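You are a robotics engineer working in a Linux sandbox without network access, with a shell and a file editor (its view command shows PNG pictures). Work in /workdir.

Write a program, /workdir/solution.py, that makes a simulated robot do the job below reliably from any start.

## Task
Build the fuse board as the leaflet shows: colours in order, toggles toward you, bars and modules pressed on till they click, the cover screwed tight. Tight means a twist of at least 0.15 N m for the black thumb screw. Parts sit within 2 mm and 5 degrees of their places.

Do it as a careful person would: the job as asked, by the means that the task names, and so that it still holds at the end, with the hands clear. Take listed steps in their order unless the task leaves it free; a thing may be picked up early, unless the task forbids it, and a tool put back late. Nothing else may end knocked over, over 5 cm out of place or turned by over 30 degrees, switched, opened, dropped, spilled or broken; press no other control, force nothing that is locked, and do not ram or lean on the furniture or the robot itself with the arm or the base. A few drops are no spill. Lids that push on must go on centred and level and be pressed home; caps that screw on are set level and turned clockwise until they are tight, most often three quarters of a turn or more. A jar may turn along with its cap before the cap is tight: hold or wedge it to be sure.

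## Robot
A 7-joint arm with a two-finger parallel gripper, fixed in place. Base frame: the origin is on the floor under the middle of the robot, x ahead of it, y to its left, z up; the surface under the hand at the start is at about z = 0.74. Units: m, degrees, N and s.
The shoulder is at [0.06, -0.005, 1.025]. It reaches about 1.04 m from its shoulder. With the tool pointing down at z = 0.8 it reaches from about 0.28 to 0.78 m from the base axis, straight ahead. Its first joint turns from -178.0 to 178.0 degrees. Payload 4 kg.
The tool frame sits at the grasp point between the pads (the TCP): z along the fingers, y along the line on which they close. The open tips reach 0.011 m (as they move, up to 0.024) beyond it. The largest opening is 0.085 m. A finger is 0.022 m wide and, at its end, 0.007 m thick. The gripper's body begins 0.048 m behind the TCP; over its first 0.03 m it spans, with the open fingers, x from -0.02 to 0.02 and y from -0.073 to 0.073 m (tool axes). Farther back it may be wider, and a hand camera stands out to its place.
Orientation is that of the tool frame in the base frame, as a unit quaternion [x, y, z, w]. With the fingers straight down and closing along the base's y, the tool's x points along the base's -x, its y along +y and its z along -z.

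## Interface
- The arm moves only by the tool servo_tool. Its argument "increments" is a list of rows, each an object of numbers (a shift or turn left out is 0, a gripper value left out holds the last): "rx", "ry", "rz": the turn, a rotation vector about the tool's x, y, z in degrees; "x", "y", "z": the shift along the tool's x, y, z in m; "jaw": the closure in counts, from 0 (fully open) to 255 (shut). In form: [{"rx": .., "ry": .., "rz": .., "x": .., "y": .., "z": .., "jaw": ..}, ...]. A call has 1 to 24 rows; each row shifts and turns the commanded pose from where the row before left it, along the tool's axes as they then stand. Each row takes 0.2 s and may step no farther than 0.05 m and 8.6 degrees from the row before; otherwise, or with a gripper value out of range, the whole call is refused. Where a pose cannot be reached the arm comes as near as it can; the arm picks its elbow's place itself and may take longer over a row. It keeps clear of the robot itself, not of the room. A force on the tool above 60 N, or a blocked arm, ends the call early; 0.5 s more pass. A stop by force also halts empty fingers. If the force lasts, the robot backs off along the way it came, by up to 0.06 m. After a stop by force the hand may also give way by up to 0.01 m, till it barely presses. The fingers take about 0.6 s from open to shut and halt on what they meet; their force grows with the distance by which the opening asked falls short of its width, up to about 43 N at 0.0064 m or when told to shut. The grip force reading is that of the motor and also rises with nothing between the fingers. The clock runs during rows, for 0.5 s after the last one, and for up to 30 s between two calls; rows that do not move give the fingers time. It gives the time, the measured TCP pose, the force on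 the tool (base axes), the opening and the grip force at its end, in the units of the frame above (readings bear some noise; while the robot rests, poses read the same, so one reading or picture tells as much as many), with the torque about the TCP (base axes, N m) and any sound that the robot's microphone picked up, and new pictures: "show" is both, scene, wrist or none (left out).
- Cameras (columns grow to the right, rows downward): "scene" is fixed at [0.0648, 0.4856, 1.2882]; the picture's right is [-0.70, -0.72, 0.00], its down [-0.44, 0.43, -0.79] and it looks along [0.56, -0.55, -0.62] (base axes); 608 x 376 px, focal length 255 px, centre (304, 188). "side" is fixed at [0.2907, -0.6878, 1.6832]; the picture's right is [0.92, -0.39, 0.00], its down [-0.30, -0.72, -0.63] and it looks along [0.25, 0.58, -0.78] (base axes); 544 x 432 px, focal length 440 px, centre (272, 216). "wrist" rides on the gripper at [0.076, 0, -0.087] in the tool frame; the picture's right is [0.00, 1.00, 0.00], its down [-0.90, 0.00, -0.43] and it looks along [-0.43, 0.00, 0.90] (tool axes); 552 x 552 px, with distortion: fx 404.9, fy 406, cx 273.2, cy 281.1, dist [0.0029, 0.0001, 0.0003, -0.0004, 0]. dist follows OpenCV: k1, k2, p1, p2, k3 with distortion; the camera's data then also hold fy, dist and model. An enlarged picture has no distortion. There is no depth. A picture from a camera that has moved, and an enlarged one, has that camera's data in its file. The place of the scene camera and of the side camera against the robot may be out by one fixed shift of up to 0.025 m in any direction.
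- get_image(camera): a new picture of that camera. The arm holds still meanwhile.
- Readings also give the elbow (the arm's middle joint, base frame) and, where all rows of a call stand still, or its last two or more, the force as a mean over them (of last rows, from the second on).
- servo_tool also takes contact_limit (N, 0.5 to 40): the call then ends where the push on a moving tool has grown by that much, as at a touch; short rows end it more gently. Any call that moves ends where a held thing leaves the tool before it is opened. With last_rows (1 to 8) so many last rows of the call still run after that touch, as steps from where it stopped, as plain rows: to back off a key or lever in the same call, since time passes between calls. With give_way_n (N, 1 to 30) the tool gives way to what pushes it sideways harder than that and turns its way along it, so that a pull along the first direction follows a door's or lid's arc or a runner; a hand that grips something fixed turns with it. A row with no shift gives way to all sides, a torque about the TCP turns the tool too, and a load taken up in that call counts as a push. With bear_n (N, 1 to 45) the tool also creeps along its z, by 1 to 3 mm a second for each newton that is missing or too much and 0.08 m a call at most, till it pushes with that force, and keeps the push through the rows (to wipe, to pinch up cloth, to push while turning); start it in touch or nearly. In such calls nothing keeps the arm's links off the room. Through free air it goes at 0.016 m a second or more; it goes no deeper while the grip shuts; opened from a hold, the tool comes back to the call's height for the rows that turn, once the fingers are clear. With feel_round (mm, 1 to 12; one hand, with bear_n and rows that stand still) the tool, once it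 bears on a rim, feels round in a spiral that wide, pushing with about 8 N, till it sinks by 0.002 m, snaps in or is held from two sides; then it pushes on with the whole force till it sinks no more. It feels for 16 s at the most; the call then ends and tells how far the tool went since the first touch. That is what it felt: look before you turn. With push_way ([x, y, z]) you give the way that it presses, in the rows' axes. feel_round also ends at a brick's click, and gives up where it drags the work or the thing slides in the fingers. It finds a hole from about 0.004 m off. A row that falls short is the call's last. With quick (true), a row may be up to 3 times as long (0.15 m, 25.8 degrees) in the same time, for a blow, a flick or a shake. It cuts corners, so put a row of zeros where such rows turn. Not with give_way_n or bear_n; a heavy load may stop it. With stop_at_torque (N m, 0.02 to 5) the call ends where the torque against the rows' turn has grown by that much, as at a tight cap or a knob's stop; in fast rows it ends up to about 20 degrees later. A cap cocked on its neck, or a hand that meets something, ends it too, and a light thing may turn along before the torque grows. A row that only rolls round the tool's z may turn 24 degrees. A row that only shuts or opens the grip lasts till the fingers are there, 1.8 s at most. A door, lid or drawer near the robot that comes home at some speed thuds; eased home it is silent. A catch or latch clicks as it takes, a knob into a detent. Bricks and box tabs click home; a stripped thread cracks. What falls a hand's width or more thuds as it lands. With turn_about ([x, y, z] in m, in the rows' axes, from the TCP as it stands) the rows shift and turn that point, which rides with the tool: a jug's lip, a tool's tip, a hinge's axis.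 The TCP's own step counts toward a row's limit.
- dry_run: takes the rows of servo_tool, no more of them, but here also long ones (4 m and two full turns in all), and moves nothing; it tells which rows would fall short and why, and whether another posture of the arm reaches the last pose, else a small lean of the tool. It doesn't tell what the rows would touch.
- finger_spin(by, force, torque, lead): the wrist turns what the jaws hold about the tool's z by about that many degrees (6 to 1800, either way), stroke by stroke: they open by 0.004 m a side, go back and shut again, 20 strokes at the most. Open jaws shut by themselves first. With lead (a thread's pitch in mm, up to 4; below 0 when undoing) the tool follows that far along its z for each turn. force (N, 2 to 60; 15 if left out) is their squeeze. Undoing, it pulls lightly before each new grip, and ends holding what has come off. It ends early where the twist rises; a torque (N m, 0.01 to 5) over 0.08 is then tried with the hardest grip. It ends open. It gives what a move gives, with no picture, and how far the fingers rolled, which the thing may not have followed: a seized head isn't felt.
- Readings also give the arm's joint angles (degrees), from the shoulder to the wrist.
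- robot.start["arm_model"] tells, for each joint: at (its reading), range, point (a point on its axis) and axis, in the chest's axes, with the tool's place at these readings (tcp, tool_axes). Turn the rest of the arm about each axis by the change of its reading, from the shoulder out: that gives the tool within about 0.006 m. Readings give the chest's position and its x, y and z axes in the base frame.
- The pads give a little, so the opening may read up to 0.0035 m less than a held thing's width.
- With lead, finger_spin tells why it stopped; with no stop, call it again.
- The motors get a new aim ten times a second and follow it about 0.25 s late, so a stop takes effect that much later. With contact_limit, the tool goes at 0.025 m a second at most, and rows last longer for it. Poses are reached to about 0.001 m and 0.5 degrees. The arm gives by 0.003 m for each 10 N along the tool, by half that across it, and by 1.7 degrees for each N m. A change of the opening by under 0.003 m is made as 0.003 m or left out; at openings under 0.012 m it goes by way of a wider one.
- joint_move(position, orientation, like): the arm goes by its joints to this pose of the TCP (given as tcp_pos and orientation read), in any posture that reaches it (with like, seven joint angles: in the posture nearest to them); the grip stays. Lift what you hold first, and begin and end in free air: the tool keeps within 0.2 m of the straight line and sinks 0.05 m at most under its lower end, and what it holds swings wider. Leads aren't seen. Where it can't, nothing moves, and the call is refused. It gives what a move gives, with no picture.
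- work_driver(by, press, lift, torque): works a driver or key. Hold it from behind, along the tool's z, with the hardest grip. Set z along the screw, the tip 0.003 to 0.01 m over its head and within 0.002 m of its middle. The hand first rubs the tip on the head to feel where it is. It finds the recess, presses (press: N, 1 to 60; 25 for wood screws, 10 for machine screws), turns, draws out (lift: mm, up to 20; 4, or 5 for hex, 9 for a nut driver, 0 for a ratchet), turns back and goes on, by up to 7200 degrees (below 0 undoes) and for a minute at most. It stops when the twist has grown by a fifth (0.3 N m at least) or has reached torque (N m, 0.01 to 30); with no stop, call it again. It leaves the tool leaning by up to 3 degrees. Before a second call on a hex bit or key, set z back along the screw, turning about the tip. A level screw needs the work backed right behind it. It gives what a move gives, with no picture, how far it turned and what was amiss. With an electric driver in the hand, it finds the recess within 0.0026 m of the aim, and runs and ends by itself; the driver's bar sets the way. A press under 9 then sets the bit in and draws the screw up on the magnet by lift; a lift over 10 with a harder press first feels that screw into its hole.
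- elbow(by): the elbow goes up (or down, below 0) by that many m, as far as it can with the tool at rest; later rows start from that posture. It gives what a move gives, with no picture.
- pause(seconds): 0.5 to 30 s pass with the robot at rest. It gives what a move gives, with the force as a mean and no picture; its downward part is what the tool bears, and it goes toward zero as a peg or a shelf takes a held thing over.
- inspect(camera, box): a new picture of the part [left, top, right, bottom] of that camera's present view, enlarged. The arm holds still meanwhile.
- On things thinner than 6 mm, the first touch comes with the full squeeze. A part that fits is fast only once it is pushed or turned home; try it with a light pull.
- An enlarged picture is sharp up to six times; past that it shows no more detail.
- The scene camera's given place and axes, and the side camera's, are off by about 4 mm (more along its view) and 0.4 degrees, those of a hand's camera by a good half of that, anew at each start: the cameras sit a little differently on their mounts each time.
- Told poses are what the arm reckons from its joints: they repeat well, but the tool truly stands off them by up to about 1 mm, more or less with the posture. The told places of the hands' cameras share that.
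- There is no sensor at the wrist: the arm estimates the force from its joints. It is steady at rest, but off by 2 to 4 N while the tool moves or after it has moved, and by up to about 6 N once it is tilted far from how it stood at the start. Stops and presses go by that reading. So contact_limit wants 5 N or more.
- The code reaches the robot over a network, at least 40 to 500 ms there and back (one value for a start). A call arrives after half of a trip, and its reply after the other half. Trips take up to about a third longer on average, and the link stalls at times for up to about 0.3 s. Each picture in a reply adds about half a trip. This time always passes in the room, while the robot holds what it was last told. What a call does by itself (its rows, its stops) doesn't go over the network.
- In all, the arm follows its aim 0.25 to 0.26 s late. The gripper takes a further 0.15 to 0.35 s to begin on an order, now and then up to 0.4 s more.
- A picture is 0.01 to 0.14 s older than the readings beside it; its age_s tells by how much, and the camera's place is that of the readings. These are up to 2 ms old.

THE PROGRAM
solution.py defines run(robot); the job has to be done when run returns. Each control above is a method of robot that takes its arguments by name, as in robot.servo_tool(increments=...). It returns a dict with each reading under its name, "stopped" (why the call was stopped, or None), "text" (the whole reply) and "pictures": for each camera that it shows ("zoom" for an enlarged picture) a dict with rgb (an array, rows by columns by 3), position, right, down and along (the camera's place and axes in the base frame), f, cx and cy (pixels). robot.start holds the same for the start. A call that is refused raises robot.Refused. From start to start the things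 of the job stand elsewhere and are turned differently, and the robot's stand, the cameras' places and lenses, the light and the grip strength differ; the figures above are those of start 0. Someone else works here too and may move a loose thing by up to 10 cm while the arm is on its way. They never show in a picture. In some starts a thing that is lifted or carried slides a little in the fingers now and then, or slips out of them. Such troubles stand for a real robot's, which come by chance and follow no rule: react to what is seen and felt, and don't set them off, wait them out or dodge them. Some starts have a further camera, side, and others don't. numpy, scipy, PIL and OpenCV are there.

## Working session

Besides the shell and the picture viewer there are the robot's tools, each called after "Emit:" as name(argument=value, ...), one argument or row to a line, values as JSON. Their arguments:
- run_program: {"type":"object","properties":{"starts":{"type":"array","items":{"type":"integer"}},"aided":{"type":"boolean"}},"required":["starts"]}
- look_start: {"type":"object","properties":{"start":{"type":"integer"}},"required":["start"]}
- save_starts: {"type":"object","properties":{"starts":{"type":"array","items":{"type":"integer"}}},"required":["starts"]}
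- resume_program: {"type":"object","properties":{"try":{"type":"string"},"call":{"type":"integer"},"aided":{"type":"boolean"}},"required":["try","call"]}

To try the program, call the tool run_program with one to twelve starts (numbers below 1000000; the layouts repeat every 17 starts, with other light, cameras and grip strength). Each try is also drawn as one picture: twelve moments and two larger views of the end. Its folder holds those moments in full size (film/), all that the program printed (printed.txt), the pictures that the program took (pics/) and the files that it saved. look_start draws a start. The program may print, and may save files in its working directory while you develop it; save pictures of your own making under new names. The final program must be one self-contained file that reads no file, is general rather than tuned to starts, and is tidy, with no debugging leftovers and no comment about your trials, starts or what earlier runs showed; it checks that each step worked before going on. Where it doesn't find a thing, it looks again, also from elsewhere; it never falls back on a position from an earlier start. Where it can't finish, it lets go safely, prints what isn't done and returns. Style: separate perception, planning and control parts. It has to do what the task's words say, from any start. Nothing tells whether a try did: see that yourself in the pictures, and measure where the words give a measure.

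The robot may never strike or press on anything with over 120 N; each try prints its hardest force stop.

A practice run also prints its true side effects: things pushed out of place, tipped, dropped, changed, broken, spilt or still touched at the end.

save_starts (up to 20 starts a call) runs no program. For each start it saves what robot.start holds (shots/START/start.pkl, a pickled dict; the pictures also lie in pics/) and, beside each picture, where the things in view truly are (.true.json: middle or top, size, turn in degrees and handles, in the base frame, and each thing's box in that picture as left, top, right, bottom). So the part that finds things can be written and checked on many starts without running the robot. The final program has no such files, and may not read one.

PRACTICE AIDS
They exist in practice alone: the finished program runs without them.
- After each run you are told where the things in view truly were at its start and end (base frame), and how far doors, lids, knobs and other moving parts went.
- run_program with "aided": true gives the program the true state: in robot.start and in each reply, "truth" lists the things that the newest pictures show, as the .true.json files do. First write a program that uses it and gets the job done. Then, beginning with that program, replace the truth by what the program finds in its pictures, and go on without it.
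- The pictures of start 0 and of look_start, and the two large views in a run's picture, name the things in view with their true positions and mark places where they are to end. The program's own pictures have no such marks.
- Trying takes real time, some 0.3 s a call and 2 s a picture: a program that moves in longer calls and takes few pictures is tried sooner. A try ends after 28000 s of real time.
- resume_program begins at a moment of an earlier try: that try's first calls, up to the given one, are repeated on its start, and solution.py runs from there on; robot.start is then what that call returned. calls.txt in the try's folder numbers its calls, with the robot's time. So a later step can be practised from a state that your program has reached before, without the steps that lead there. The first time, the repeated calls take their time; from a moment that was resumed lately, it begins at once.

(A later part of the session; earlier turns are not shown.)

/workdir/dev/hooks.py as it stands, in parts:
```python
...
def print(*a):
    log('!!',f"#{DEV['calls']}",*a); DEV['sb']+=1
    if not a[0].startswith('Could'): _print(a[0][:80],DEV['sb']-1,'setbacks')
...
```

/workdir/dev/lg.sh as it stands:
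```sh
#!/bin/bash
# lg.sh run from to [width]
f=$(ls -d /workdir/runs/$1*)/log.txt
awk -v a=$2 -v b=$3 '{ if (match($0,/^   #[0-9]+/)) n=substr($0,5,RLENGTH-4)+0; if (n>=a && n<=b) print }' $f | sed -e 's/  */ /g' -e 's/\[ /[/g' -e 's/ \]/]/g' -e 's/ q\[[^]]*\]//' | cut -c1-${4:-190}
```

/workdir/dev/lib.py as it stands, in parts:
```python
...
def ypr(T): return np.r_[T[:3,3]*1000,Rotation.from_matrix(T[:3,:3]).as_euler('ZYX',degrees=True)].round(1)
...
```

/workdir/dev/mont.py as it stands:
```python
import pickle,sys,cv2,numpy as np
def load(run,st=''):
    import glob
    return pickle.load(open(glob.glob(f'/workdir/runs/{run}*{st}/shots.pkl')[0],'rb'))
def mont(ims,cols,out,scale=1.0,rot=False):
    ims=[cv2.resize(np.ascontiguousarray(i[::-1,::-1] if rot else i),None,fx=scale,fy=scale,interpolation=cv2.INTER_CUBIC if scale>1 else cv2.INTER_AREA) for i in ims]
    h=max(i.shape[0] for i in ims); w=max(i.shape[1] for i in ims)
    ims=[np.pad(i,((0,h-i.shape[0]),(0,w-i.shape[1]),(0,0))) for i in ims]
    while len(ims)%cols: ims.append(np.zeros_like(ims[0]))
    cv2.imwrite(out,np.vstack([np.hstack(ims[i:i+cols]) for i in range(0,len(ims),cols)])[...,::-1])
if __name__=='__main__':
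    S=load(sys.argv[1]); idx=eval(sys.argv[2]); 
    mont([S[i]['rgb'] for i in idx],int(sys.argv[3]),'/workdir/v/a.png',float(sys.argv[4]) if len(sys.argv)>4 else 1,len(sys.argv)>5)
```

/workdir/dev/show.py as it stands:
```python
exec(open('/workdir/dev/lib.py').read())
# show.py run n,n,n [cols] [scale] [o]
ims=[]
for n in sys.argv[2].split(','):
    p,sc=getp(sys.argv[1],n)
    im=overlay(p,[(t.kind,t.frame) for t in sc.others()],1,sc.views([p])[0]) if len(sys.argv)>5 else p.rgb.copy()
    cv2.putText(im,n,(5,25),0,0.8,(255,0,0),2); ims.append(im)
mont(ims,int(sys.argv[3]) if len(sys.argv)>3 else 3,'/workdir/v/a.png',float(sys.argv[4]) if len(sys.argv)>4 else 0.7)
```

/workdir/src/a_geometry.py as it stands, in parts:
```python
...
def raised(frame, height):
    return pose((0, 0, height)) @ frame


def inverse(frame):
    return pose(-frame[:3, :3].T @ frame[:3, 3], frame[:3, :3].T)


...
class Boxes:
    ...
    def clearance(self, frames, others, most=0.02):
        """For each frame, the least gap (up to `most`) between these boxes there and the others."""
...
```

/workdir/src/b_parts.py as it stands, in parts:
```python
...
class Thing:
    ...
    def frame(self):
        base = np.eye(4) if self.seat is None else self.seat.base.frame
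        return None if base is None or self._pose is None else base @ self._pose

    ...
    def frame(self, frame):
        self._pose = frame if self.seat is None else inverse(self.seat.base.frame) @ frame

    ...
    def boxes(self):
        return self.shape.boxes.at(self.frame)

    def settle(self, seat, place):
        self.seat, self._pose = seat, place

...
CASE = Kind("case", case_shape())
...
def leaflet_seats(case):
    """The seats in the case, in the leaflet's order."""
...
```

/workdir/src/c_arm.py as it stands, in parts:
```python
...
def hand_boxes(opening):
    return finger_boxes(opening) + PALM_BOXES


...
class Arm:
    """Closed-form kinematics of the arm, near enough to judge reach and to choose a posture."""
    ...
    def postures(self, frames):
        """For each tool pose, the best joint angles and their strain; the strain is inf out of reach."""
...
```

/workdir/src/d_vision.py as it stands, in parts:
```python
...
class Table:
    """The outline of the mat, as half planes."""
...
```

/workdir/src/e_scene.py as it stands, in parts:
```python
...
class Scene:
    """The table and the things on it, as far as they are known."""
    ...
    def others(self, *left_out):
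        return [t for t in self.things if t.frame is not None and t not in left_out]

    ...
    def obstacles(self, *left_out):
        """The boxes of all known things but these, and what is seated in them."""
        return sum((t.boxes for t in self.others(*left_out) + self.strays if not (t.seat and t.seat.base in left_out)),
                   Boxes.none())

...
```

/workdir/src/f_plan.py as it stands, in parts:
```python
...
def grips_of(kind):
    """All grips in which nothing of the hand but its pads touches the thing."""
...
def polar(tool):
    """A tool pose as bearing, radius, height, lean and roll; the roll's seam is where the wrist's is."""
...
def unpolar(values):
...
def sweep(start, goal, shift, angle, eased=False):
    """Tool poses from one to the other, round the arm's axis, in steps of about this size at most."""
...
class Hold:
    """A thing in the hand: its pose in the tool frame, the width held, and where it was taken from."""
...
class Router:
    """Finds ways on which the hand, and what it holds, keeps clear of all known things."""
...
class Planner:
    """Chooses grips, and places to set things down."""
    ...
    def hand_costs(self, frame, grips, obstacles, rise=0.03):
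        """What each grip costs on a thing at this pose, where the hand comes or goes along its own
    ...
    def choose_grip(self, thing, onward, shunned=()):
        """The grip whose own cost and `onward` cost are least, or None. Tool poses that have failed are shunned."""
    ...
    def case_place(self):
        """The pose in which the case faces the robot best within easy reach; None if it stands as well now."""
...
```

```bash
cd /workdir && F='^ #[0-9]+ [0-9]+s se[0-9]+ \[.*(w85.[0-9] )$'; dev/lg.sh 019_start35 674 872 150| grep -v -E "$F" | grep -v -E 'cont=(8.0|12) .*w[0-9.]+ $' | grep -v -E 'se[0-9]+ \[.*w[0-9.]+ $'
```

```text
 refine comb [676, 678] [429.3 259.1 744. 46. -0.4 91.5] -> [429.1 259.8 744.8 46.1 -0.2 92.2] sight2.0 agr0.79 new0.78 sup0.61 mk1.00
 pick comb [0. 21.7 26.7 90. 30. 180.] w30 c2.9 lean62
 last_look 680 True sight0.99 agr0.74 sup0.72
 #685 1269s se6 cont=20 [449.1 240.2 796.] e1.2/0.3 F [0.8 2.4 0.1] w30.0 
 hold 686 [-0.5 0. -0.3 -0. 0. -0.1] sup0.69 agr0.66
 #687 1270s se24 [449. 240.4 876.5] e166.0/49.5 F [-1.7 4.5 0.9] w20.8 STOP:stopped in row 5: the held thing left the tool; the commanded pose is now 
!! #687 Could not fit the comb yet: it slipped out of the fingers.
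 review [689, 691, 694] [('comb', array([440.1, 248. , 742.5, -131.2, -0. , -92.7]))]
 refine comb [696, 698] [440.1 248. 742.5 -131.2 -0. -92.7] -> [440.6 246.9 744.8 -131.1 -0.1 -91.7] sight2.0 agr0.83 new0.83 sup0.63 mk1.00
 pick comb [0. -21.8 24.2 -90. 45. 180.] w30 c2.0 lean47
 last_look 701 True sight1.00 agr0.72 sup0.80
 #706 1313s se6 cont=20 [459.9 230.9 796.2] e0.8/0.4 F [0.5 3.5 -0.5] w30.0 
 hold 707 [-0.4 0. -0.5 -0.1 0.1 -0.1] sup0.81 agr0.65
 hold 710 [0.1 -0. 0.1 -0. -0.7 0.] sup0.81 agr0.65
 line_up [-1.7 -2.6 0.6 -0. 0. 0.2] lean44 sight0.44 agr0.59 sup0.51
 #711 1321s se2 cont=10 [535.9 250.8 797.9] e1.2/0.2 rel[0.2 0.4 16.1] F [2. -2. -2.1] w30.0 
 #714 1324s se5 cont=7 [535.8 249.8 782.7] e6.8/0.3 rel[0.1 -0.6 0.9] F [1. -2.2 0.] w30.0 TOUCH 
 #715 1326s se5 bear=2 [535.7 249.9 782.6] e0.1/0.4 rel[-0. -0.5 0.8] F [2.8 -3. 2.] w30.0 
 refine comb [720, 723] [558.4 248.2 759.4 -94.4 -0. 0.3] -> [559. 249.9 758.4 -94.6 0.1 -2.9] sight1.9 agr0.82 new0.74 sup0.53 mk1.00
 refine comb [720, 723, 725, 727] [558.4 248.2 759.4 -94.4 -0. 0.3] -> [558.4 248.4 758. 85.2 0.1 -0.6] sight3.7 agr0.87 new0.80 sup0.49 mk1.00
 pick comb [0. 5.2 33.1 -90. 0. 180.] w30 c1.1 lean1
 last_look 730 True sight1.00 agr0.76 sup0.74
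 #735 1363s se7 cont=20 [553.3 247.4 822.1] e1.0/0.4 F [0.7 -0.3 -1.1] w30.0 
 hold 736 [0.2 0. -0.5 -0. -0.3 0.1] sup0.60 agr0.71
 #737 1368s se24 [538.1 -33.2 897.2] e165.7/37.3 F [-1. 1. 0.6] w30.0 {'out of reach, approached as far as the arm can': 'row 18 (row 18: joint 6, 7 a
 stretch
 #740 1373s se15 [530. -32.5 916.5] e221.9/13.8 F [0.9 -0.3 -1.3] w30.0 {'out of reach, approached as far as the arm can': 'row 2 (row 2: joint 6, 7 a
 REFUSED joint_move it found no way there; nothing moved
!! #741 Could not fit the comb yet: the robot refused a move (it found no way there; nothing moved).
 put_down [359.9 239.9 748.9 145.4 -0.2 1.8] lean1
 #743 1380s se7 cont=10 [358.1 236. 785.8] e1.0/0.4 F [0.9 -1.3 0.7] w30.0 
 #744 1382s se14 cont=6 [358.2 236.5 781.4] e6.3/0.6 F [-1.4 -0.8 -0.8] w30.0 TOUCH 
 refine comb [749, 751] [360.9 240.7 748.1 144.9 -0.3 1.5] -> [362.5 241.8 749.6 -34.9 -0.1 -3.2] sight2.0 agr0.82 new0.81 sup0.59 mk1.00
 pick comb [0. 5.2 33.1 90. 0. 180.] w30 c1.1 lean3
 last_look 753 True sight0.99 agr0.73 sup0.61
 #758 1406s se7 cont=20 [366.1 247.8 811.6] e0.9/0.4 F [-0.5 -0.2 -1.] w30.0 
 hold 759 [11.2 -0. 4.2 0.1 -24.1 -0.1] sup0.59 agr0.66
!! #759 Could not fit the comb yet: it slid in the fingers.
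 hold 762 [-0.2 0. 0.1 -0. 0.3 -0.] sup0.57 agr0.66
 line_up [-0.3 -1.3 0.1 0. -0. -0.] lean24 sight0.29 agr0.47 sup0.50
 #763 1414s se1 cont=10 [552.6 249.3 805.] e1.7/0.2 rel[0.3 1.5 14.5] F [0.5 -0.2 -1.7] w30.0 
 #766 1417s se5 cont=7 [552. 248.3 799.2] e14.0/0.4 rel[-0.3 0.5 8.7] F [1.4 2.2 -2.5] w30.0 TOUCH 
 #767 1418s se5 cont=11 [552. 248.3 799.2] e13.7/0.1 rel[-0.3 0.5 8.7] F [-0.4 -1.5 -0.8] w30.0 TOUCH 
 hold 770 [0. -0. -0. -0. -0. 0.] sup0.58 agr0.66
 line_up [-0.2 -1.4 0.2 0. -0. -0.] lean24 sight0.29 agr0.48 sup0.48
 #771 1422s se2 cont=10 [552.7 247.7 805.1] e0.7/0.2 rel[0.5 0. 14.6] F [-0.2 -1. -1.4] w30.0 
 #774 1425s se5 cont=7 [552.1 247.8 799.2] e14.5/0.5 rel[-0.1 0.1 8.7] F [-0.1 -1.8 -1.] w30.0 TOUCH 
 #775 1426s se5 cont=11 [552.3 247.9 799.2] e13.7/0.1 rel[0.1 0.2 8.7] F [0.8 0.5 -0.2] w30.0 TOUCH 
 #776 1432s se8 bear=9 feel=3 [548.5 249.7 793.8] e6.8/0.4 rel[-3.7 2.1 3.3] F [1.2 -1.7 -0.2] w30.0 STOP:stopped in row 8: it sank and bears again, o
 #777 1433s se3 cont=7 [548.4 249.7 793.9] e8.4/0.1 rel[-3.8 2.1 3.4] F [1.9 -1.4 0.1] w30.0 TOUCH 
 hold 780 [-0.1 0. -0. -0.1 0.2 -0.] sup0.58 agr0.66
 line_up [-1.4 -1.3 0.3 0. -0. -0.2] lean24 sight0.29 agr0.48 sup0.48
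 #781 1437s se2 cont=10 [552.5 248.7 805.1] e0.7/0.3 rel[0.1 -0.2 14.4] F [2.1 -1.8 -0.9] w30.0 
 #784 1440s se5 cont=7 [552.5 248.9 799.5] e14.6/0.2 rel[0.1 -0. 8.8] F [-0.2 0.7 0.3] w30.0 TOUCH 
 #785 1441s se5 cont=11 [552.1 249.3 799.3] e13.6/0.2 rel[-0.3 0.4 8.6] F [0.4 0.3 -0.6] w30.0 TOUCH 
 #786 1446s se8 bear=9 feel=3 [548.5 249.9 793.9] e6.5/0.1 rel[-3.9 1. 3.2] F [1.1 0.1 -0.6] w30.0 STOP:stopped in row 8: it sank and bears again, or 
 #787 1448s se3 cont=7 [548.4 249.9 793.9] e8.2/0.0 rel[-4. 1. 3.2] F [1.5 0.2 -1.5] w30.0 TOUCH 
!! #788 Could not fit the comb yet: it does not go in.
 put_down [360.2 239.7 748.8 25.1 -0.1 -3.4] lean20
 #790 1457s se24 [376.6 238.9 897.3] e12.9/10.8 rel[-175.8 -9.6 106.7] F [0.9 1.7 -0.7] w30.0 {'out of reach, approached as far as the arm can': 'row 
 #791 1458s se7 [372.4 239.3 898.3] e87.2/11.3 rel[-180. -9.2 107.7] F [0.8 0.6 -0.7] w30.0 {'out of reach, approached as far as the arm can': 'row 2 
 stretch
 #792 1460s se13 [371.2 240.7 1003.3] e62.6/19.7 rel[-181.2 -7.8 212.7] F [1. 0.4 -0.7] w30.0 {'out of reach, approached as far as the arm can': 'row 
 REFUSED joint_move it found no way there; nothing moved
 put_down [360.2 239.7 748.8 25.1 -0.1 -3.4] lean20
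 #794 1461s se9 [368.7 240. 973.8] e162.2/9.5 rel[-183.7 -8.5 183.2] F [0.1 1.7 -1.8] w30.0 {'out of reach, approached as far as the arm can': 'row 3 
 stretch
 #795 1463s se11 [367.1 240.2 999.9] e67.2/19.2 rel[-185.3 -8.3 209.3] F [0.9 1.1 -2.3] w30.0 {'out of reach, approached as far as the arm can': 'row 
 REFUSED joint_move it found no way there; nothing moved
 put_down [360.2 239.7 748.8 25.1 -0.1 -3.4] lean20
 #797 1464s se9 [364.7 239.5 971.4] e159.7/8.9 rel[-187.7 -9. 180.8] F [1.1 -0.1 1.1] w30.0 {'out of reach, approached as far as the arm can': 'row 3 
 stretch
 #798 1466s se11 [363.2 239.9 1000.] e68.7/19.5 rel[-189.2 -8.6 209.4] F [0.1 1.2 -1.5] w30.0 {'out of reach, approached as far as the arm can': 'row 
 REFUSED joint_move it found no way there; nothing moved
 #800 1471s se24 cont=6 [363.4 239.9 903.9] e0.6/0.1 rel[-189. -8.6 113.3] F [0. 1.8 -1.4] w30.0 
 #801 1473s se24 cont=6 [360.7 240.1 872.6] e63.8/0.8 rel[-191.7 -8.4 82.] F [1.3 -0.3 -0.5] w30.0 {'out of reach, approached as far as the arm can': 
 #802 1475s se8 cont=6 [358.7 240.2 853.2] e76.2/0.8 rel[-193.7 -8.3 62.6] F [1.1 -0.3 -1.] w30.0 {'out of reach, approached as far as the arm can': '
 #805 1479s se10 [356.9 239.9 901.1] e51.0/27.5 rel[-195.5 -8.6 110.5] F [1.2 0.9 -2.2] w84.8 {'out of reach, approached as far as the arm can': 'row 
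 stretch
 #806 1480s se13 [354.9 239.8 961.7] e109.6/16.4 rel[-197.5 -8.6 171.1] F [-1.5 -0.4 1.2] w84.8 {'out of reach, approached as far as the arm can': 'ro
 #807 1493s jo0 [366.7 286.8 1060.5] e0.5/0.2 rel[-185.5 38.4 269.9] F [-0.3 -0.1 -0.7] w84.8 
 refine comb [809, 811] [357.8 243.4 820. 16.1 -0.2 -6.5] -> None
 #814 1508s se19 [310.8 252.8 931.5] e57.0/26.5 rel[-241.6 4.4 140.9] F [0. -0.3 -1.8] w84.8 {'out of reach, approached as far as the arm can': "row 1
 stretch
 #816 1516s jo0 [312.9 335.5 1060.2] e0.3/0.1 rel[-239.2 87.2 269.6] F [1.8 1.3 -1.2] w84.8 
 #817 1519s se18 [286.4 301.4 950.4] e52.4/24.2 rel[-265.9 53.1 159.8] F [1.6 -2. -1.1] w84.8 {'out of reach, approached as far as the arm can': "row 
!! #817 Could not fit the comb yet: the arm fell short.
 refine comb [819, 821] [357.8 243.4 820. 16.1 -0.2 -6.5] -> None
 refine comb [819, 821, 823, 825] [357.8 243.4 820. 16.1 -0.2 -6.5] -> None
!! #825 Could not fit the comb yet: it is not where it was.
 review [827, 829, 831] [('comb', array([394.6, 117.8, 743.6, 15.4, 0. , -92.8]))]
 refine comb [833, 835] [394.6 117.8 743.6 15.4 0. -92.8] -> [394.1 117. 744.1 15.6 -0.1 -93.7] sight2.0 agr0.80 new0.78 sup0.60 mk1.00
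 pick comb [0. -23.2 25.6 -90. 45. 180.] w30 c2.7 lean49
 last_look 838 True sight1.00 agr0.73 sup0.75
 #843 1570s se7 cont=20 [386.3 145. 796.4] e1.8/0.3 F [0.7 -1.3 -0.5] w30.0 
 hold 844 [1. 0. -0.4 0. -0.2 -0.1] sup0.84 agr0.71
 hold 848 [0.2 -0. -0. -0. -0.6 0.] sup0.77 agr0.70
 line_up [-3. -2.8 -0.1 0. 0. 0.1] lean44 sight0.46 agr0.60 sup0.52
 #849 1584s se2 cont=10 [535.7 253.2 800.4] e1.4/0.3 rel[-0.2 1.3 15.5] F [2. 0.7 -1.8] w30.0 
 #852 1587s se5 cont=7 [535.9 251.8 786.4] e7.3/0.6 rel[0. -0.1 1.5] F [0.5 -0.9 -1.6] w30.0 TOUCH 
 #853 1589s se5 bear=2 [535.8 251.9 786.5] e0.1/0.5 rel[-0.1 -0. 1.6] F [1.7 -3.6 2.4] w30.0 
 refine comb [858, 861] [558.1 250. 759.4 -94.6 0.1 0.2] -> [558.6 249.8 758.7 -94.8 0.1 -3.3] sight1.9 agr0.82 new0.75 sup0.55 mk1.00
 pick comb [0. 5.2 33.1 -90. 0. 180.] w30 c1.1 lean3
 last_look 864 True sight1.00 agr0.74 sup0.66
 #869 1618s se7 cont=20 [565.2 251.2 821.9] e0.5/0.5 F [0.8 1.3 -2.2] w30.0 
 hold 870 [2. 0.1 -0.4 0. -4.4 0.4] sup0.62 agr0.69
```

```bash
cd /workdir && cat > dev/t_q.py <<'EOF'
exec(open('/workdir/dev/lib.py').read())
s=pickle.load(open('/workdir/runs/019_start42/state26.pkl','rb')) if os.path.exists('/workdir/runs/019_start42/state26.pkl') else pickle.load(open(sorted(glob.glob('/workdir/runs/019_start42/state*.pkl'))[0],'rb'))
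arm=Arm(s['start']); print(arm.limits.T, arm.upper,arm.fore,arm.hand)
Arm.SWIVELS=np.zeros(1)
for z in (0.77,0.85,0.95):
  print('z',z)
  for r in (0.28,0.34,0.4,0.46,0.52,0.58,0.66,0.74):
    row=[]
    for l in (0,15,30,45,60):
        T=unpolar([0,r,z,0,-math.radians(l),0])[0]
        q,st=arm.postures(T); q=q[0]
        row.append(f'{q[5]*math.cos(math.radians(q[4])):5.0f}({q[3]:3.0f})')
    print(r,' '.join(row), np.round(T[:3,2],1))
EOF
python dev/t_q.py; for s in 35 40 46; do awk '/^== .* fit the cover/,/^== .*screw/' runs/019_start$s/log.txt | grep -E 'q\[|pick|!!|hold|line_up|put_d' | sed -e 's/  */ /g' -e 's/F \[[^]]*\]//' -e 's/rel\[[^]]*\]//' | grep -v w85 | cut -c1-100; done | head -70
```

```text
[[-175. -126. -175.    2. -175. -117. -175.]
 [ 175.  126.  175.  145.  175.  117.  175.]] 0.4207945935964481 0.3144126905835704 0.3095
z 0.77
0.28    12(137)   -19(152)   -76(169)  -160(-180)   114(180) [ 0.9  0.  -0.5]
0.34    20(126)    -8(141)   -48(156)  -113(169)  -160(170) [ 0.9  0.  -0.5]
0.4    27(115)     0(130)   -34(145)   -78(156)  -126(160) [ 0.9  0.  -0.5]
0.46    35(103)     8(119)   -23(134)   -60(145)  -101(150) [ 0.9  0.  -0.5]
0.52    42( 91)    16(108)   -14(123)   -48(134)   -83(140) [ 0.9  0.  -0.5]
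0.58    51( 76)    23( 95)    -6(111)   -37(123)   -70(130) [ 0.9  0.  -0.5]
0.66    65( 52)    35( 76)     5( 94)   -25(108)   -55(115) [ 0.9  0.  -0.5]
0.74   -94(  0)    49( 52)    17( 75)   -13( 91)   -41( 99) [ 0.9  0.  -0.5]
z 0.85
0.28    31(133)     8(146)   -27(162)    -6(180)   -53(180) [ 0.9  0.  -0.5]
0.34    36(122)    12(137)   -19(152)   -74(168)  -165(-180) [ 0.9  0.  -0.5]
0.4    41(112)    17(127)   -12(141)   -53(156)  -114(167) [ 0.9  0.  -0.5]
0.46    47(100)    22(116)    -6(131)   -41(145)   -86(154) [ 0.9  0.  -0.5]
0.52    53( 87)    28(105)    -0(120)   -32(134)   -70(143) [ 0.9  0.  -0.5]
0.58    61( 73)    34( 92)     6(109)   -24(123)   -58(132) [ 0.9  0.  -0.5]
0.66    74( 48)    44( 73)    16( 93)   -14(107)   -45(117) [ 0.9  0.  -0.5]
0.74   100(  0)    58( 49)    26( 73)    -4( 91)   -33(101) [ 0.9  0.  -0.5]
z 0.95
0.28    54(123)    37(135)    17(147)   -11(162)    68(-180) [ 0.9  0.  -0.5]
0.34    55(113)    36(127)    14(141)   -16(155)   -91(177) [ 0.9  0.  -0.5]
0.4    58(103)    38(118)    14(132)   -16(147)   -63(162) [ 0.9  0.  -0.5]
0.46    63( 92)    40(108)    16(123)   -14(138)   -53(152) [ 0.9  0.  -0.5]
0.52    68( 79)    44( 97)    19(113)   -10(128)   -45(141) [ 0.9  0.  -0.5]
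0.58    75( 64)    49( 85)    23(103)    -6(118)   -38(131) [ 0.9  0.  -0.5]
0.66    89( 36)    58( 65)    30( 86)     1(103)   -29(116) [ 0.9  0.  -0.5]
0.74  -108(  0)    72( 38)    39( 67)     9( 86)   -20(100) [ 0.9  0.  -0.5]
 #902 1671s se16 [ 612.8 -463.3 927.1] e1.7/0.2  w84.8 q[-66 52 -22 69 -32 44 40] 
 #904 1675s se18 [ 694.7 -337.5 943.4] e0.7/0.2  w84.8 q[-13 43 13 71 15 40 31] 
 pick cover [ -4.9 -64.7 34.2 0. -15. 180. ] w39 c0.7 lean15
 #906 1681s se21 [ 670.1 -420.1 816.7] e0.9/0.4  w54.8 q[-22 69 29 35 -15 71 -55] 
 #911 1686s se1 [ 669.3 -428.8 784.2] e0.7/0.1  w38.4 q[-23 72 28 35 -15 68 -55] 
 hold 913 [ 0.6 -0.3 0.5 0.2 0.2 0.1] sup0.83 agr0.41
 put_down [560. 440. 740. 0. 0. 0.] lean15
 #914 1694s se24 [604.1 -81.4 889.9] e1.2/0.2  w38.4 q[ 13 36 23 90 -3 46 -50] 
 #915 1699s se24 [555.4 375.1 845. ] e1.3/0.1  w38.0 q[ 46 46 7 78 6 46 -45] 
 #916 1700s se3 [554.7 374.5 803.3] e1.8/0.3  w38.0 q[ 46 49 8 80 6 40 -46] 
 hold 917 [ 0.9 0.2 6.4 0.6 -0.4 -0. ] sup0.87 agr0.41
!! #917 Could not fit the cover yet: it slid in the fingers.
 put_down [560. 440. 740. 0. 0. 0.] lean15
 #918 1702s se4 [552.2 375.4 809.3] e1.7/0.2  w38.0 q[ 47 48 8 80 7 41 -47] 
 hold 919 [ 2.3 -0. 0.7 0. 0. 0. ] sup0.87 agr0.43
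 #922 1708s se1 [549.5 375. 781.7] e0.2/0.1  w54.8 q[ 47 51 8 82 7 37 -48] 
 #923 1709s se4 [540.2 375.2 815.7] e0.3/0.1  w54.8 q[ 48 47 9 82 7 41 -48] 
 #924 1711s se9 [540.6 375.2 870.1] e0.2/0.1  w54.8 q[ 48 42 8 80 7 48 -46] 
 pick cover [ -2.5 25. 66.5 0. 0. 180. ] w14 c0.5 lean0
 #929 1722s se14 [553.5 465. 841. ] e1.0/0.3  w29.6 q[ 43 62 -1 41 1 77 -44] 
 #934 1727s se1 [552.9 464.9 806.3] e1.1/0.1  w14.0 q[ 43 64 -1 44 1 73 -43] 
 hold 936 [ 0.4 0. -0.4 -0.1 -0.1 -0.1] sup0.80 agr0.53
 #937 1735s se24 [523. 4.9 921.8] e1.0/0.5  w14.0 q[ 0 28 -1 94 1 58 -1] 
 #938 1737s se11 [437.8 -94.9 919.5] e1.1/0.6  w14.0 q[-14 20 1 108 0 52 14] 
 hold 939 [-0.8 0. 0. 0. 0. -0. ] sup0.79 agr0.52
 line_up [-0. -1. 0.1 0. -0. -0.2] lean0 sight0.04 agr0.05 sup0.90
 #945 1748s se1 [439.4 -95.7 860.4] e0.3/0.1   w21.6 q[-14 26 1 112 -1 42 15] 
 #946 1749s se4 [439.4 -96.6 894.5] e0.9/0.0   w21.6 q[-14 22 1 110 0 48 15] 
 pick cover [-30. 25. 63.3 180. 45. 180. ] w14 c0.7 lean45
 #879 1716s se24 [ 741.5 -352.2 936.4] e0.5/0.4  w29.9 q[-15 62 3 32 29 74 80] 
 #880 1719s se12 [ 760.1 -328.4 837.7] e0.5/0.5  w29.9 q[-7 74 9 32 38 70 87] 
 #885 1724s se1 [ 759.3 -353. 812. ] e0.1/0.7  w13.9 q[-9 76 9 31 38 68 87] 
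 hold 887 [-0.2 -0.1 -0.6 -0. -0. -0.2] sup0.76 agr0.48
 #888 1732s se24 [522.6 -42.1 916.3] e2.6/0.4  w13.9 q[25 39 7 95 41 70 48] 
 #889 1733s se2 [522.6 -42.5 914.3] e3.1/0.3  w13.9 q[25 39 7 95 41 69 48] 
 #890 1734s se1 [524.4 -39.9 916.1] e1.1/0.1  w13.9 q[25 39 7 94 41 70 48] 
 hold 891 [ 0. 0. -0. 0. 0. -0.] sup0.79 agr0.52
 line_up [-1.2 -0.7 -0.2 0. 0. 0.2] lean45 sight0.01 agr0.02 sup0.75
 #897 1746s se12 [523.9 -40.8 915.4] e1.7/1.0   w13.9 q[25 39 6 94 41 70 48] 
 #898 1747s se4 [524.2 -42.4 915.6] e1.6/0.9   w13.9 q[25 39 6 95 41 69 48] 
 hold 899 [ 0.1 0. 0. 0.2 -0.4 -0.2] sup0.79 agr0.49
 line_up [-3.3 -0.6 -0.4 0. 0. 0.3] lean45 sight0.01 agr0.02 sup0.75
 #907 1768s se12 [527.1 -36.1 916.3] e1.0/0.3   w13.9 q[24 40 6 93 40 71 48] 
 #908 1769s se4 [525.3 -41.2 916.5] e0.8/0.4   w13.9 q[24 39 6 94 41 70 48] 
 hold 909 [ 0.5 -0.2 -0.3 -0.7 -1.3 0.1] sup0.78 agr0.50
 line_up [-1.7 -0.4 -0.2 0. 0. 0.2] lean44 sight0.01 agr0.02 sup0.71
 #918 1792s se1 [523.5 -42.8 855.8] e1.3/0.1   w25.5 q[24 44 6 98 43 62 43] 
 #919 1793s se4 [523. -18.8 881.7] e0.9/0.1   w25.5 q[26 42 4 95 41 67 44] 
 #728 1414s se15 [ 660.3 -361.3 954.2] e2.8/0.1  w84.8 q[-44 54 -48 55 54 73 64] 
 #729 1415s se1 [ 662.5 -360. 956.6] e0.8/0.1  w84.8 q[-44 54 -48 54 53 73 64] 
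 #731 1420s se23 [ 596.9 -500.4 938.1] e0.9/0.3  w84.8 q[-66 71 -54 26 14 83 9] 
 pick cover [-21. 25. 65. 0. -30. 180.] w14 c0.5 lean30
 #733 1427s se24 [ 709.8 -394.4 850.1] e0.4/0.3  w30.0 q[-24 68 -16 35 46 72 -83] 
 #734 1428s se1 [ 709.9 -394.3 843.9] e0.4/0.4  w30.0 q[-24 68 -16 36 46 72 -83] 
 #739 1434s se1 [ 710.1 -411.7 813.7] e0.4/0.4  w13.9 q[-25 71 -15 35 46 69 -83] 
 hold 741 [-0. -0.3 0. -0.2 0.4 -0.1] sup0.82 agr0.58
 #742 1442s se24 [ 535.6 -107.7 919.7] e1.6/0.1  w13.9 q[ -6 34 -18 94 44 66 -123] 
 #743 1442s se1 [ 535.9 -106.6 919.1] e1.8/0.1  w13.9 q[ -6 34 -18 94 44 66 -123] 
 hold 744 [-1.5 -0.1 4.5 -0.4 -1.4 -0.3] sup0.59 agr0.60
!! #744 Could not fit the cover yet: it slid in the fingers.
 #745 1444s se4 [ 535.3 -106.7 923.2] e1.1/0.1  w13.9 q[ -6 34 -19 94 46 67 -125] 
 hold 746 [-1.1 0. -1. 0. -0.3 0.1] sup0.62 agr0.59
 line_up [ 0.1 1.1 -0.1 -0. -0. 0.2] lean32 sight0.07 agr0.10 sup0.72
 #752 1456s se12 [ 536.1 -107.3 922.5] e0.7/0.5   w13.9 q[ -4 34 -17 95 46 66 -125] 
 #753 1458s se4 [ 534.2 -108.2 922.6] e0.4/0.2   w13.9 q[ -4 34 -17 95 45 66 -125] 
 hold 754 [-0. -0.1 1.9 -0.1 -0. 0.1] sup0.84 agr0.61
 line_up [-0.1 1.4 -0. -0. -0. 0.2] lean32 sight0.07 agr0.10 sup0.72
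 #760 1468s se1 [ 536.1 -106.2 865.6] e0.9/0.5   w29.5 q[ -3 39 -15 98 50 60 -131] 
 #761 1469s se4 [535.8 -87.6 894.9] e0.7/0.5   w29.5 q[ -2 37 -16 96 47 64 -129] 
 #763 1472s se12 [ 464.6 -183. 1002.1] e0.5/0.6   w84.8 q[-60 21 -34 95 -4 61 -75] 
```

```bash
cd /workdir && cat > dev/lq.sh <<'EOF'
#!/bin/bash
/workdir/dev/lg.sh $1 $2 $3 ${4:-160} | grep -v -E 'cont=(8.0|12|10|20) .*w[0-9.]+ $' | grep -v -E ' se[0-9]+ \[.*w[0-9.]+ $'
EOF
chmod +x dev/lq.sh; dev/lq.sh 019_start42 164 200; echo; dev/lq.sh 019_start42 690 790; grep ' S thumb' runs/019_start42/log.txt; echo; dev/lq.sh 019_start40 805 835;  grep ' S comb' runs/019_start40/log.txt; echo; dev/lg.sh 019_start46 38 50 200
```

```text
 refine cable entry [165, 167, 169] [554.4 -301.3 748.9 -89.9 0.1 -0.9] -> [554.6 -301.5 750. -90. 0. 0.3] sight2.9 agr0.79 new0.39 sup0.62 mk1.00
 pick cable entry [-0. 0. 39.9 0. 0. 180.] w14 c0.4 lean0
 last_look 171 True sight1.00 agr0.69 sup0.80
 hold 177 None
!! #177 Could not fit the cable entry yet: it does not sit in the fingers as it should.
 put_down [320. 280. 740. -60. 0. 0.] lean0
 #182 384s se14 cont=6 [319.4 279.3 781.] e8.0/0.2 F [0.2 1. 0.9] w14.4 TOUCH 
 refine cable entry [187, 189, 191] [319.1 279.8 740.9 -59.9 0. 0.2] -> [318.7 278.7 740.5 -59.8 -0. 0.1] sight3.0 agr0.89 new0.56 sup0.69 mk1.00
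 pick cable entry [-0. 0. 39.9 180. 0. 180.] w14 c0.4 lean0
 last_look 193 True sight1.00 agr0.76 sup0.83
 hold 199 [1.2 0. 0.8 0.2 0.3 -0.3] sup0.81 agr0.73

 refine thumb screw [691, 693, 695] [701.8 -250.1 766.9 106. -25.7 -114.] -> None
 refine thumb screw [691, 693, 695, 697, 699] [701.8 -250.1 766.9 106. -25.7 -114.] -> None
!! #699 Could not fit the thumb screw yet: it is not where it was.
 review [702, 705, 707] [('thumb screw', array([808.2, -183.2, 821.7, 65.4, 0.5, -168.1]))]
 refine thumb screw [709, 711, 713] [808.2 -183.2 821.7 65.4 0.5 -168.1] -> None
 refine thumb screw [709, 711, 713, 715, 718] [808.2 -183.2 821.7 65.4 0.5 -168.1] -> None
!! #718 Could not fit the thumb screw yet: it is not where it was.
 review [720, 723, 725] [('thumb screw', None)]
 review [720, 723, 725, 728, 730, 733] [('thumb screw', None)]
 stretch
 #735 1499s jo0 [458.3 -134.4 1060.5] e0.7/0.4 F [0.7 -0.3 -1.] w85.2 
 #736 1502s jo0 [383.5 -219.7 1060.8] e0.6/0.2 F [-0.9 0.6 -1.1] w85.2 
 review [738, 740, 742, 744, 746, 748, 750, 752, 754, 756, 759] [('thumb screw', array([428.2, 178.5, 754.6, -119.5, -0.4, -2.3]))]
 refine thumb screw [762, 765, 768] [428.2 178.5 754.6 -119.5 -0.4 -2.3] -> [428.3 178.9 753.8 -125.2 -0. 0.2] sight3.0 agr0.83 new0.55 sup0.66 mk1.00
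 pick thumb screw [0. 2.5 29.3 -90. 0. 180.] w25 c1.1 lean0
 last_look 771 True sight1.00 agr0.76 sup0.61
 hold 777 [1.9 0.2 0.8 0.4 -0.3 0.1] sup0.62 agr0.75
 hold 781 [-0. 0.1 -0. 0.4 0.4 -0.] sup0.66 agr0.75
 line_up [-1. -0.3 1.3 -0.1 -0. 0.] lean1 sight0.24 agr0.45 sup0.76
 #785 1596s se7 cont=7 [487.5 -146.8 865.6] e9.2/0.2 rel[-0.7 -1.4 4.1] F [-0.1 1.8 -0.9] w24.8 TOUCH 
 #786 1597s se5 bear=2 [487.5 -146.9 865.5] e0.1/0.0 rel[-0.6 -1.4 4.] F [-3.6 2.6 1.8] w24.8 
 glance 789 [0.6 0.2 6. 0.1 -0.3 0.5] sight1.00 agr0.76 sup0.61 sight0.00 agr0.00 sup0.00
== 23 tighten the thumb screw call 789 t 1600.4 cpu 84 pics 205
  S thumb screw [465.3 371.8 753.9  31.4  -1.7   0.5]
  S thumb screw [ 701.8 -250.1  766.9  106.   -25.7 -114. ]

 refine comb [806, 808] [501.2 267.1 749.7 -151.4 4.7 95.5] -> None
 refine comb [806, 808, 811, 814] [501.2 267.1 749.7 -151.4 4.7 95.5] -> None
!! #814 Could not fit the comb yet: it is not where it was.
 review [817, 819, 822] [('comb', array([441.7, 343.7, 743.9, 28. , -0.1, -91.8]))]
 refine comb [824, 826] [441.7 343.7 743.9 28. -0.1 -91.8] -> [441.7 343.1 744. -152. 0.1 93.2] sight2.0 agr0.83 new0.82 sup0.59 mk1.00
 pick comb [0. 22.2 24.2 90. 45. 180.] w30 c2.0 lean48
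 last_look 828 True sight1.00 agr0.75 sup0.80
 hold 834 [0.6 0. -0.2 0.2 -0.7 -0.2] sup0.85 agr0.70
  S comb [ 502.   267.6  750.2 -151.4    5.2   93.7]

 #38 86s se3 cont=8.0 [607.6 -166.3 787.7] e1.1/0.3 F [-0.5 0.4 -0.3] w51.2 
 #39 87s se1 [607.5 -166.1 787.7] e1.0/0.2 F [-0.4 0.1 -0.4] w34.8 
 #40 88s se2 [606.7 -166.1 795.8] e4.9/0.6 F [-1.7 -0.5 -15.5] w34.8 
 put_down [510. -130. 740. -90. 0. 0.] lean0
 #41 92s se24 [486.1 -129. 830.9] e5.2/25.1 F [0.5 -0.3 -0.4] w26.4 STOP:stopped in row 16: the held thing left the tool; the commanded pose is now the measured one 
!! #41 Could not stand the case facing the robot yet: it slipped out of the fingers.
 #42 94s se8 [486.4 -128.7 867.4] e0.6/0.0 F [-1. 0. -1.5] w26.4 
 #43 96s se7 [547.8 -156.8 962.9] e0.6/0.2 F [0.5 0.1 -1.7] w85.2 
 #45 100s se16 [534.6 11.5 934.6] e0.2/0.2 F [-0.2 -1. 1.9] w84.8 
 #47 105s se17 [421.9 -3.6 937.9] e0.5/0.0 F [-0.9 -0.6 1.5] w85.2 
 review [44, 46, 48] [('case', array([507.3, -113.1, 739.2, -4.7, 0. , 0.]))]
 #49 108s se4 [440.8 -9.1 951.1] e0.7/0.1 F [-2.2 -0.8 0.4] w85.2 
```

```bash
cd /workdir && dev/lg.sh 019_start40 890 925 130 | grep -v w84; echo; dev/lg.sh 019_start46 745 768 130 | grep -v w84
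```

```text
 #890 1734s se1 [524.4 -39.9 916.1] e1.1/0.1 F [1.5 0.6 -5.] w13.9 
 hold 891 [0. 0. -0. 0. 0. -0.] sup0.79 agr0.52
 line_up [-1.2 -0.7 -0.2 0. 0. 0.2] lean45 sight0.01 agr0.02 sup0.75
 #892 1735s se2 cont=10 [523.7 -39.4 911.9] e0.5/0.2 rel[-0.3 -0.1 56.2] F [0.6 0.9 -4.1] w13.9 
 #893 1736s se1 cont=8.0 [523.4 -39.4 908.7] e0.6/0.3 rel[-0.3 -0.4 53.] F [-0.5 0.5 -4.2] w13.9 
 #894 1737s se1 cont=8.0 [524.1 -39.9 904.3] e0.2/0.5 rel[0.2 0.2 48.6] F [0.7 1.9 -3.6] w13.9 
 #895 1741s se18 cont=7 [524.7 -39.9 859.7] e8.9/1.2 rel[0.2 0.8 4.] F [3.3 1.2 -1.4] w13.9 TOUCH 
 #896 1743s se4 cont=11 [524.8 -39.4 859.8] e9.1/0.3 rel[-0.3 0.9 4.1] F [3.1 0.3 -0.8] w13.9 TOUCH 
 #897 1746s se12 [523.9 -40.8 915.4] e1.7/1.0 rel[1.1 0.1 59.7] F [0.9 1.4 -4.9] w13.9 
 #898 1747s se4 [524.2 -42.4 915.6] e1.6/0.9 rel[2.8 0.4 59.9] F [0.7 1.7 -4.2] w13.9 
 hold 899 [0.1 0. 0. 0.2 -0.4 -0.2] sup0.79 agr0.49
 line_up [-3.3 -0.6 -0.4 0. 0. 0.3] lean45 sight0.01 agr0.02 sup0.75
 #900 1748s se2 cont=10 [523.5 -38.7 911.4] e1.2/1.0 rel[1.1 -0.3 55.8] F [1.4 1.8 -4.5] w13.9 
 #901 1749s se1 cont=8.0 [523.5 -39.4 907.6] e1.3/0.9 rel[1.8 -0.3 52.] F [1.5 2. -4.2] w13.9 
 #902 1750s se1 cont=8.0 [523.3 -38.2 904.7] e1.5/0.9 rel[0.6 -0.5 49.1] F [2.2 2.1 -4.6] w13.9 
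 #903 1754s se19 cont=7 [524.9 -37.8 860.2] e9.6/0.6 rel[0.2 1. 4.6] F [1.5 2.5 -0.7] w13.9 TOUCH 
 #904 1756s se4 cont=11 [524.7 -38.1 860.2] e9.6/0.6 rel[0.5 0.8 4.6] F [3.1 2.3 -0.9] w13.9 TOUCH 
 #905 1763s se8 bear=9 feel=3 [526.2 -36.1 859.8] e2.5/1.0 rel[-1.5 2.3 4.2] F [1.2 2.8 -0.2] w13.9 STOP:stopped in row 8: it sank
 #906 1764s se4 cont=7 [526.4 -36.1 859.8] e9.2/0.1 rel[-1.5 2.5 4.2] F [1.4 3.2 1.4] w13.9 TOUCH 
 #907 1768s se12 [527.1 -36.1 916.3] e1.0/0.3 rel[-1.5 3.3 60.7] F [2.8 2.4 -3.4] w13.9 
 #908 1769s se4 [525.3 -41.2 916.5] e0.8/0.4 rel[3.6 1.5 60.9] F [3. 3.3 -1.7] w13.9 
 hold 909 [0.5 -0.2 -0.3 -0.7 -1.3 0.1] sup0.78 agr0.50
 line_up [-1.7 -0.4 -0.2 0. 0. 0.2] lean44 sight0.01 agr0.02 sup0.71
 #910 1770s se2 cont=10 [525.3 -40.2 911.9] e1.0/0.2 rel[0.5 1. 56.] F [2.4 2.7 -1.5] w13.9 
 #911 1771s se1 cont=8.0 [525.8 -40.3 908.6] e1.1/0.2 rel[0.6 1.5 52.7] F [1.7 2.1 -1.5] w13.9 
 #912 1772s se1 cont=8.0 [524.5 -39.5 905.2] e0.9/0.3 rel[-0.2 0.2 49.3] F [1.9 2. -2.4] w13.9 
 #913 1776s se19 cont=7 [525.2 -39.8 860.3] e10.1/0.7 rel[0. 0.8 4.4] F [0. 0.6 -1.5] w13.9 TOUCH 
 #914 1778s se4 cont=11 [525. -39.3 860.2] e9.4/0.2 rel[-0.5 0.6 4.3] F [-0.1 1.6 -1.7] w13.9 TOUCH 
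 #915 1788s se8 bear=9 feel=3 [524.2 -43. 856.6] e5.3/1.3 rel[3.2 -0.2 0.7] F [2.5 1.8 -2.5] w13.9 STOP:stopped in row 8: it sank 
 #916 1789s se2 cont=7 [524.4 -43. 856.7] e5.8/0.0 rel[3.2 0. 0.8] F [2. 1.9 -1.7] w13.9 TOUCH 
 #917 1790s se5 bear=2 [524.5 -42.9 856.6] e0.1/0.0 rel[3.1 0.1 0.7] F [2.6 1.2 -0.6] w13.9 
 #918 1792s se1 [523.5 -42.8 855.8] e1.3/0.1 rel[3. -0.9 -0.1] F [1.8 0.9 0.3] w25.5 
 #919 1793s se4 [523. -18.8 881.7] e0.9/0.1 rel[-21. -1.3 25.9] F [1.8 0.4 -0.2] w25.5 
 glance 920 [0.4 -1.1 0.3 -0.1 0.1 0.4] sight0.38 agr0.53 sup0.80 sight0.00 agr0.00 sup0.00
== 21 fit the thumb screw call 920 t 1792.9 cpu 78 pics 216
 #921 1797s se16 [481.9 168.3 840.8] e1.3/0.1 F [1. 0.8 -0.2] w85.3 
 #923 1802s se20 [499. 152.4 839.9] e1.4/0.2 F [2.9 -2. 0.1] w85.3 
 #925 1808s se24 [467.5 147.4 836.7] e1.5/0.1 F [1.7 1.6 4.1] w85.3 

 #745 1444s se4 [535.3 -106.7 923.2] e1.1/0.1 F [-1.3 -1.7 -1.5] w13.9 
 hold 746 [-1.1 0. -1. 0. -0.3 0.1] sup0.62 agr0.59
 line_up [0.1 1.1 -0.1 -0. -0. 0.2] lean32 sight0.07 agr0.10 sup0.72
 #747 1446s se2 cont=10 [536.6 -108. 919.8] e1.7/0.4 rel[0.1 1.4 57.1] F [-1.8 -1.9 -1.4] w13.9 
 #748 1446s se1 cont=8.0 [536.5 -108. 916.7] e1.1/0.3 rel[0.1 1.3 54.] F [-1.3 -2.1 -1.3] w13.9 
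 #749 1447s se2 cont=8.0 [536. -107.5 912.] e1.4/0.3 rel[-0.4 0.8 49.3] F [-2. -1.7 -0.8] w13.9 
 #750 1452s se19 cont=7 [535.6 -106.7 864.7] e8.1/0.4 rel[-1.2 0.3 2.] F [-1.9 -1.1 -0.6] w13.9 TOUCH 
 #751 1453s se3 cont=11 [535.6 -106.8 865.] e7.4/0.1 rel[-1.1 0.3 2.3] F [-2.7 -1.2 -0.7] w13.9 TOUCH 
 #752 1456s se12 [536.1 -107.3 922.5] e0.7/0.5 rel[-0.6 0.9 59.8] F [-1.1 -1.4 -0.6] w13.9 
 #753 1458s se4 [534.2 -108.2 922.6] e0.4/0.2 rel[0.3 -1. 59.9] F [-0.3 -1.3 -0.3] w13.9 
 hold 754 [-0. -0.1 1.9 -0.1 -0. 0.1] sup0.84 agr0.61
 line_up [-0.1 1.4 -0. -0. -0. 0.2] lean32 sight0.07 agr0.10 sup0.72
 #755 1459s se1 cont=10 [535.7 -107.4 919.6] e1.0/0.3 rel[0.7 0.4 55.3] F [0.2 -1.6 0.6] w13.9 
 #756 1460s se1 cont=8.0 [535.5 -107.5 915.8] e0.8/0.3 rel[0.8 0.2 51.5] F [-0.2 -1.3 0.5] w13.9 
 #757 1460s se1 cont=8.0 [535.6 -106.7 912.9] e0.9/0.4 rel[0. 0.3 48.6] F [-0.6 -0.9 0.3] w13.9 
 #758 1465s se18 cont=7 [535.4 -106.1 864.8] e4.6/0.2 rel[-0.6 -0. 0.5] F [-4.6 0. 2.] w13.9 TOUCH 
 #759 1466s se5 bear=2 [535.4 -106.2 865.] e0.2/0.2 rel[-0.5 -0. 0.7] F [-4.2 -0.4 -0.3] w13.9 
 #760 1468s se1 [536.1 -106.2 865.6] e0.9/0.5 rel[-0.5 0.7 1.3] F [-0.9 -0.6 1.6] w29.5 
 #761 1469s se4 [535.8 -87.6 894.9] e0.7/0.5 rel[-19.1 0.4 30.6] F [-1.9 -1.1 1.] w29.5 
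 glance 762 [-1.9 1.4 1.1 1.8 -0.2 -0.2] sight0.66 agr0.67 sup0.71 sight0.01 agr0.01 sup0.29
 refine cover [764, 766, 768] [509.6 -128.7 793. -89.9 -0.1 0.1] -> [511.6 -128.4 793.5 -89.8 0.1 0.1] sight2.8 agr0.86 new0.33 su
== 21 fit the thumb screw call 768 t 1483.2 cpu 73 pics 190
```

```bash
cd /workdir && cat >> dev/lib.py <<'EOF'
def getstate(run,n):
    s=pickle.load(open(glob.glob(f'/workdir/runs/{run}*/state{n}.pkl')[0],'rb')); sc=Scene(); seats=leaflet_seats(sc.case)
    sc.table=Table([(0,0),(0,1),(1,0)]); sc.table.planes=s['table']
    for t,f,z in zip(sc.things,s['frames'],s['seats']):
        t.frame=f
        if z is not None: t.settle(seats[z],inverse(sc.case.frame)@f)
    arm=Arm(s['start']); R=Router(arm,sc); return s,sc,seats,Planner(R)
EOF
cat > dev/t1.py <<'EOF'
exec(open('/workdir/dev/lib.py').read())
s,sc,seats,P=getstate('019_start35',26); R=P.router
place=P.case_place(); print(ypr(place))
g=P.choose_grip(sc.case,P.hand_costs(place,grips_of(CASE),R.obstacles(sc.case)))
hold=Hold(sc.case,inverse(g.frames[0]),g.widths[0]); a=raised(sc.case.frame@g.frames[0],.012); b=raised(place@g.frames[0],.012)
print(polar(a),polar(b)); boxes=hand_boxes(.035)+hold.boxes; ob=R.obstacles(sc.case)
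print(boxes.clearance([a,b],ob)*1000)
for t in sc.others(sc.case): print(t.kind.name,boxes.clearance([a,b],t.boxes)*1000,end='; ')
for lift in (0.03,.08):
  c=[a,raised(a,lift),raised(b,lift),b]
  tools=np.concatenate([sweep(x,y,.008,3) for x,y in zip(c,c[1:])]); print((boxes.clearance(tools,ob)*1000).round(1)); print(np.linalg.norm(tools[:,None,:3,3]-np.array([a,b])[:,:3,3],axis=2).min(1).round(3)*1000)
EOF
python dev/t1.py; python dev/show.py 019_start42 177,199,171 3 0.7 o
```

```text
[ 520. -120.  740.  -90.    0.    0.]
[-0.26  0.63  0.8   0.   -0.   -0.12] [-0.27  0.45  0.8  -0.   -0.    1.3 ]
[12.1  10.45]
module tray [20.   17.92]; cover tray [20. 20.]; cover [20. 20.]; leaflet [20. 20.]; comb [20. 20.]; red isolator [20. 20.]; teal leakage module [20. 20.]; black breaker [20. 20.]; yellow breaker [20. 20.]; blue breaker [20. 20.]; orange breaker [20. 20.]; purple breaker [20. 20.]; green breaker [20. 20.]; blue bar [20. 20.]; green bar [20. 20.]; blank [20. 20.]; blank [20. 20.]; cable entry [20. 20.]; cable entry [20. 20.]; cable entry [20. 20.]; cable entry [20.   10.45]; thumb screw [20. 20.]; thumb screw [20.   13.92]; [19.6 20.  20.  20.  20.  20.  20.  20.  20.  16.3 12.7  9.4  6.5  4.   1.9  0.2  7.3 15.6 16.3 10.5  3.5  1.8  4.6 10.7 11.9 14.3 16.  16.  16.1 16.  16.  15.4 10.4
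 10.4 10.4 10.4]
[ 8. 15. 22. 30. 31. 33. 35. 39. 44. 48. 54. 59. 64. 70. 76. 82. 88. 94. 88. 82. 76. 70. 65. 59. 54. 48. 44. 39. 36. 33. 31. 30. 23. 15.  7.  0.]
[20.  20.  20.  20.  20.  20.  20.  20.  20.  20.  20.  20.  20.  20.  20.  20.  20.  20.  20.  20.  20.  20.  20.  20.  20.  20.  20.  20.  18.4 15.8 13.1 14.4 16.5
 19.  20.  20.  20.  20.  20.  20.  20.  20.  20.  15.6 10.4 10.4 10.4 10.4]
[  8.  16.  24.  32.  40.  48.  56.  64.  72.  80.  80.  81.  82.  84.  86.  89.  91.  95.  98. 102. 106. 110. 115. 119. 115. 110. 106. 102.  98.  95.  92.  89.  86.
  84.  82.  81.  80.  80.  72.  64.  56.  48.  40.  32.  24.  16.   8.   0.]
```

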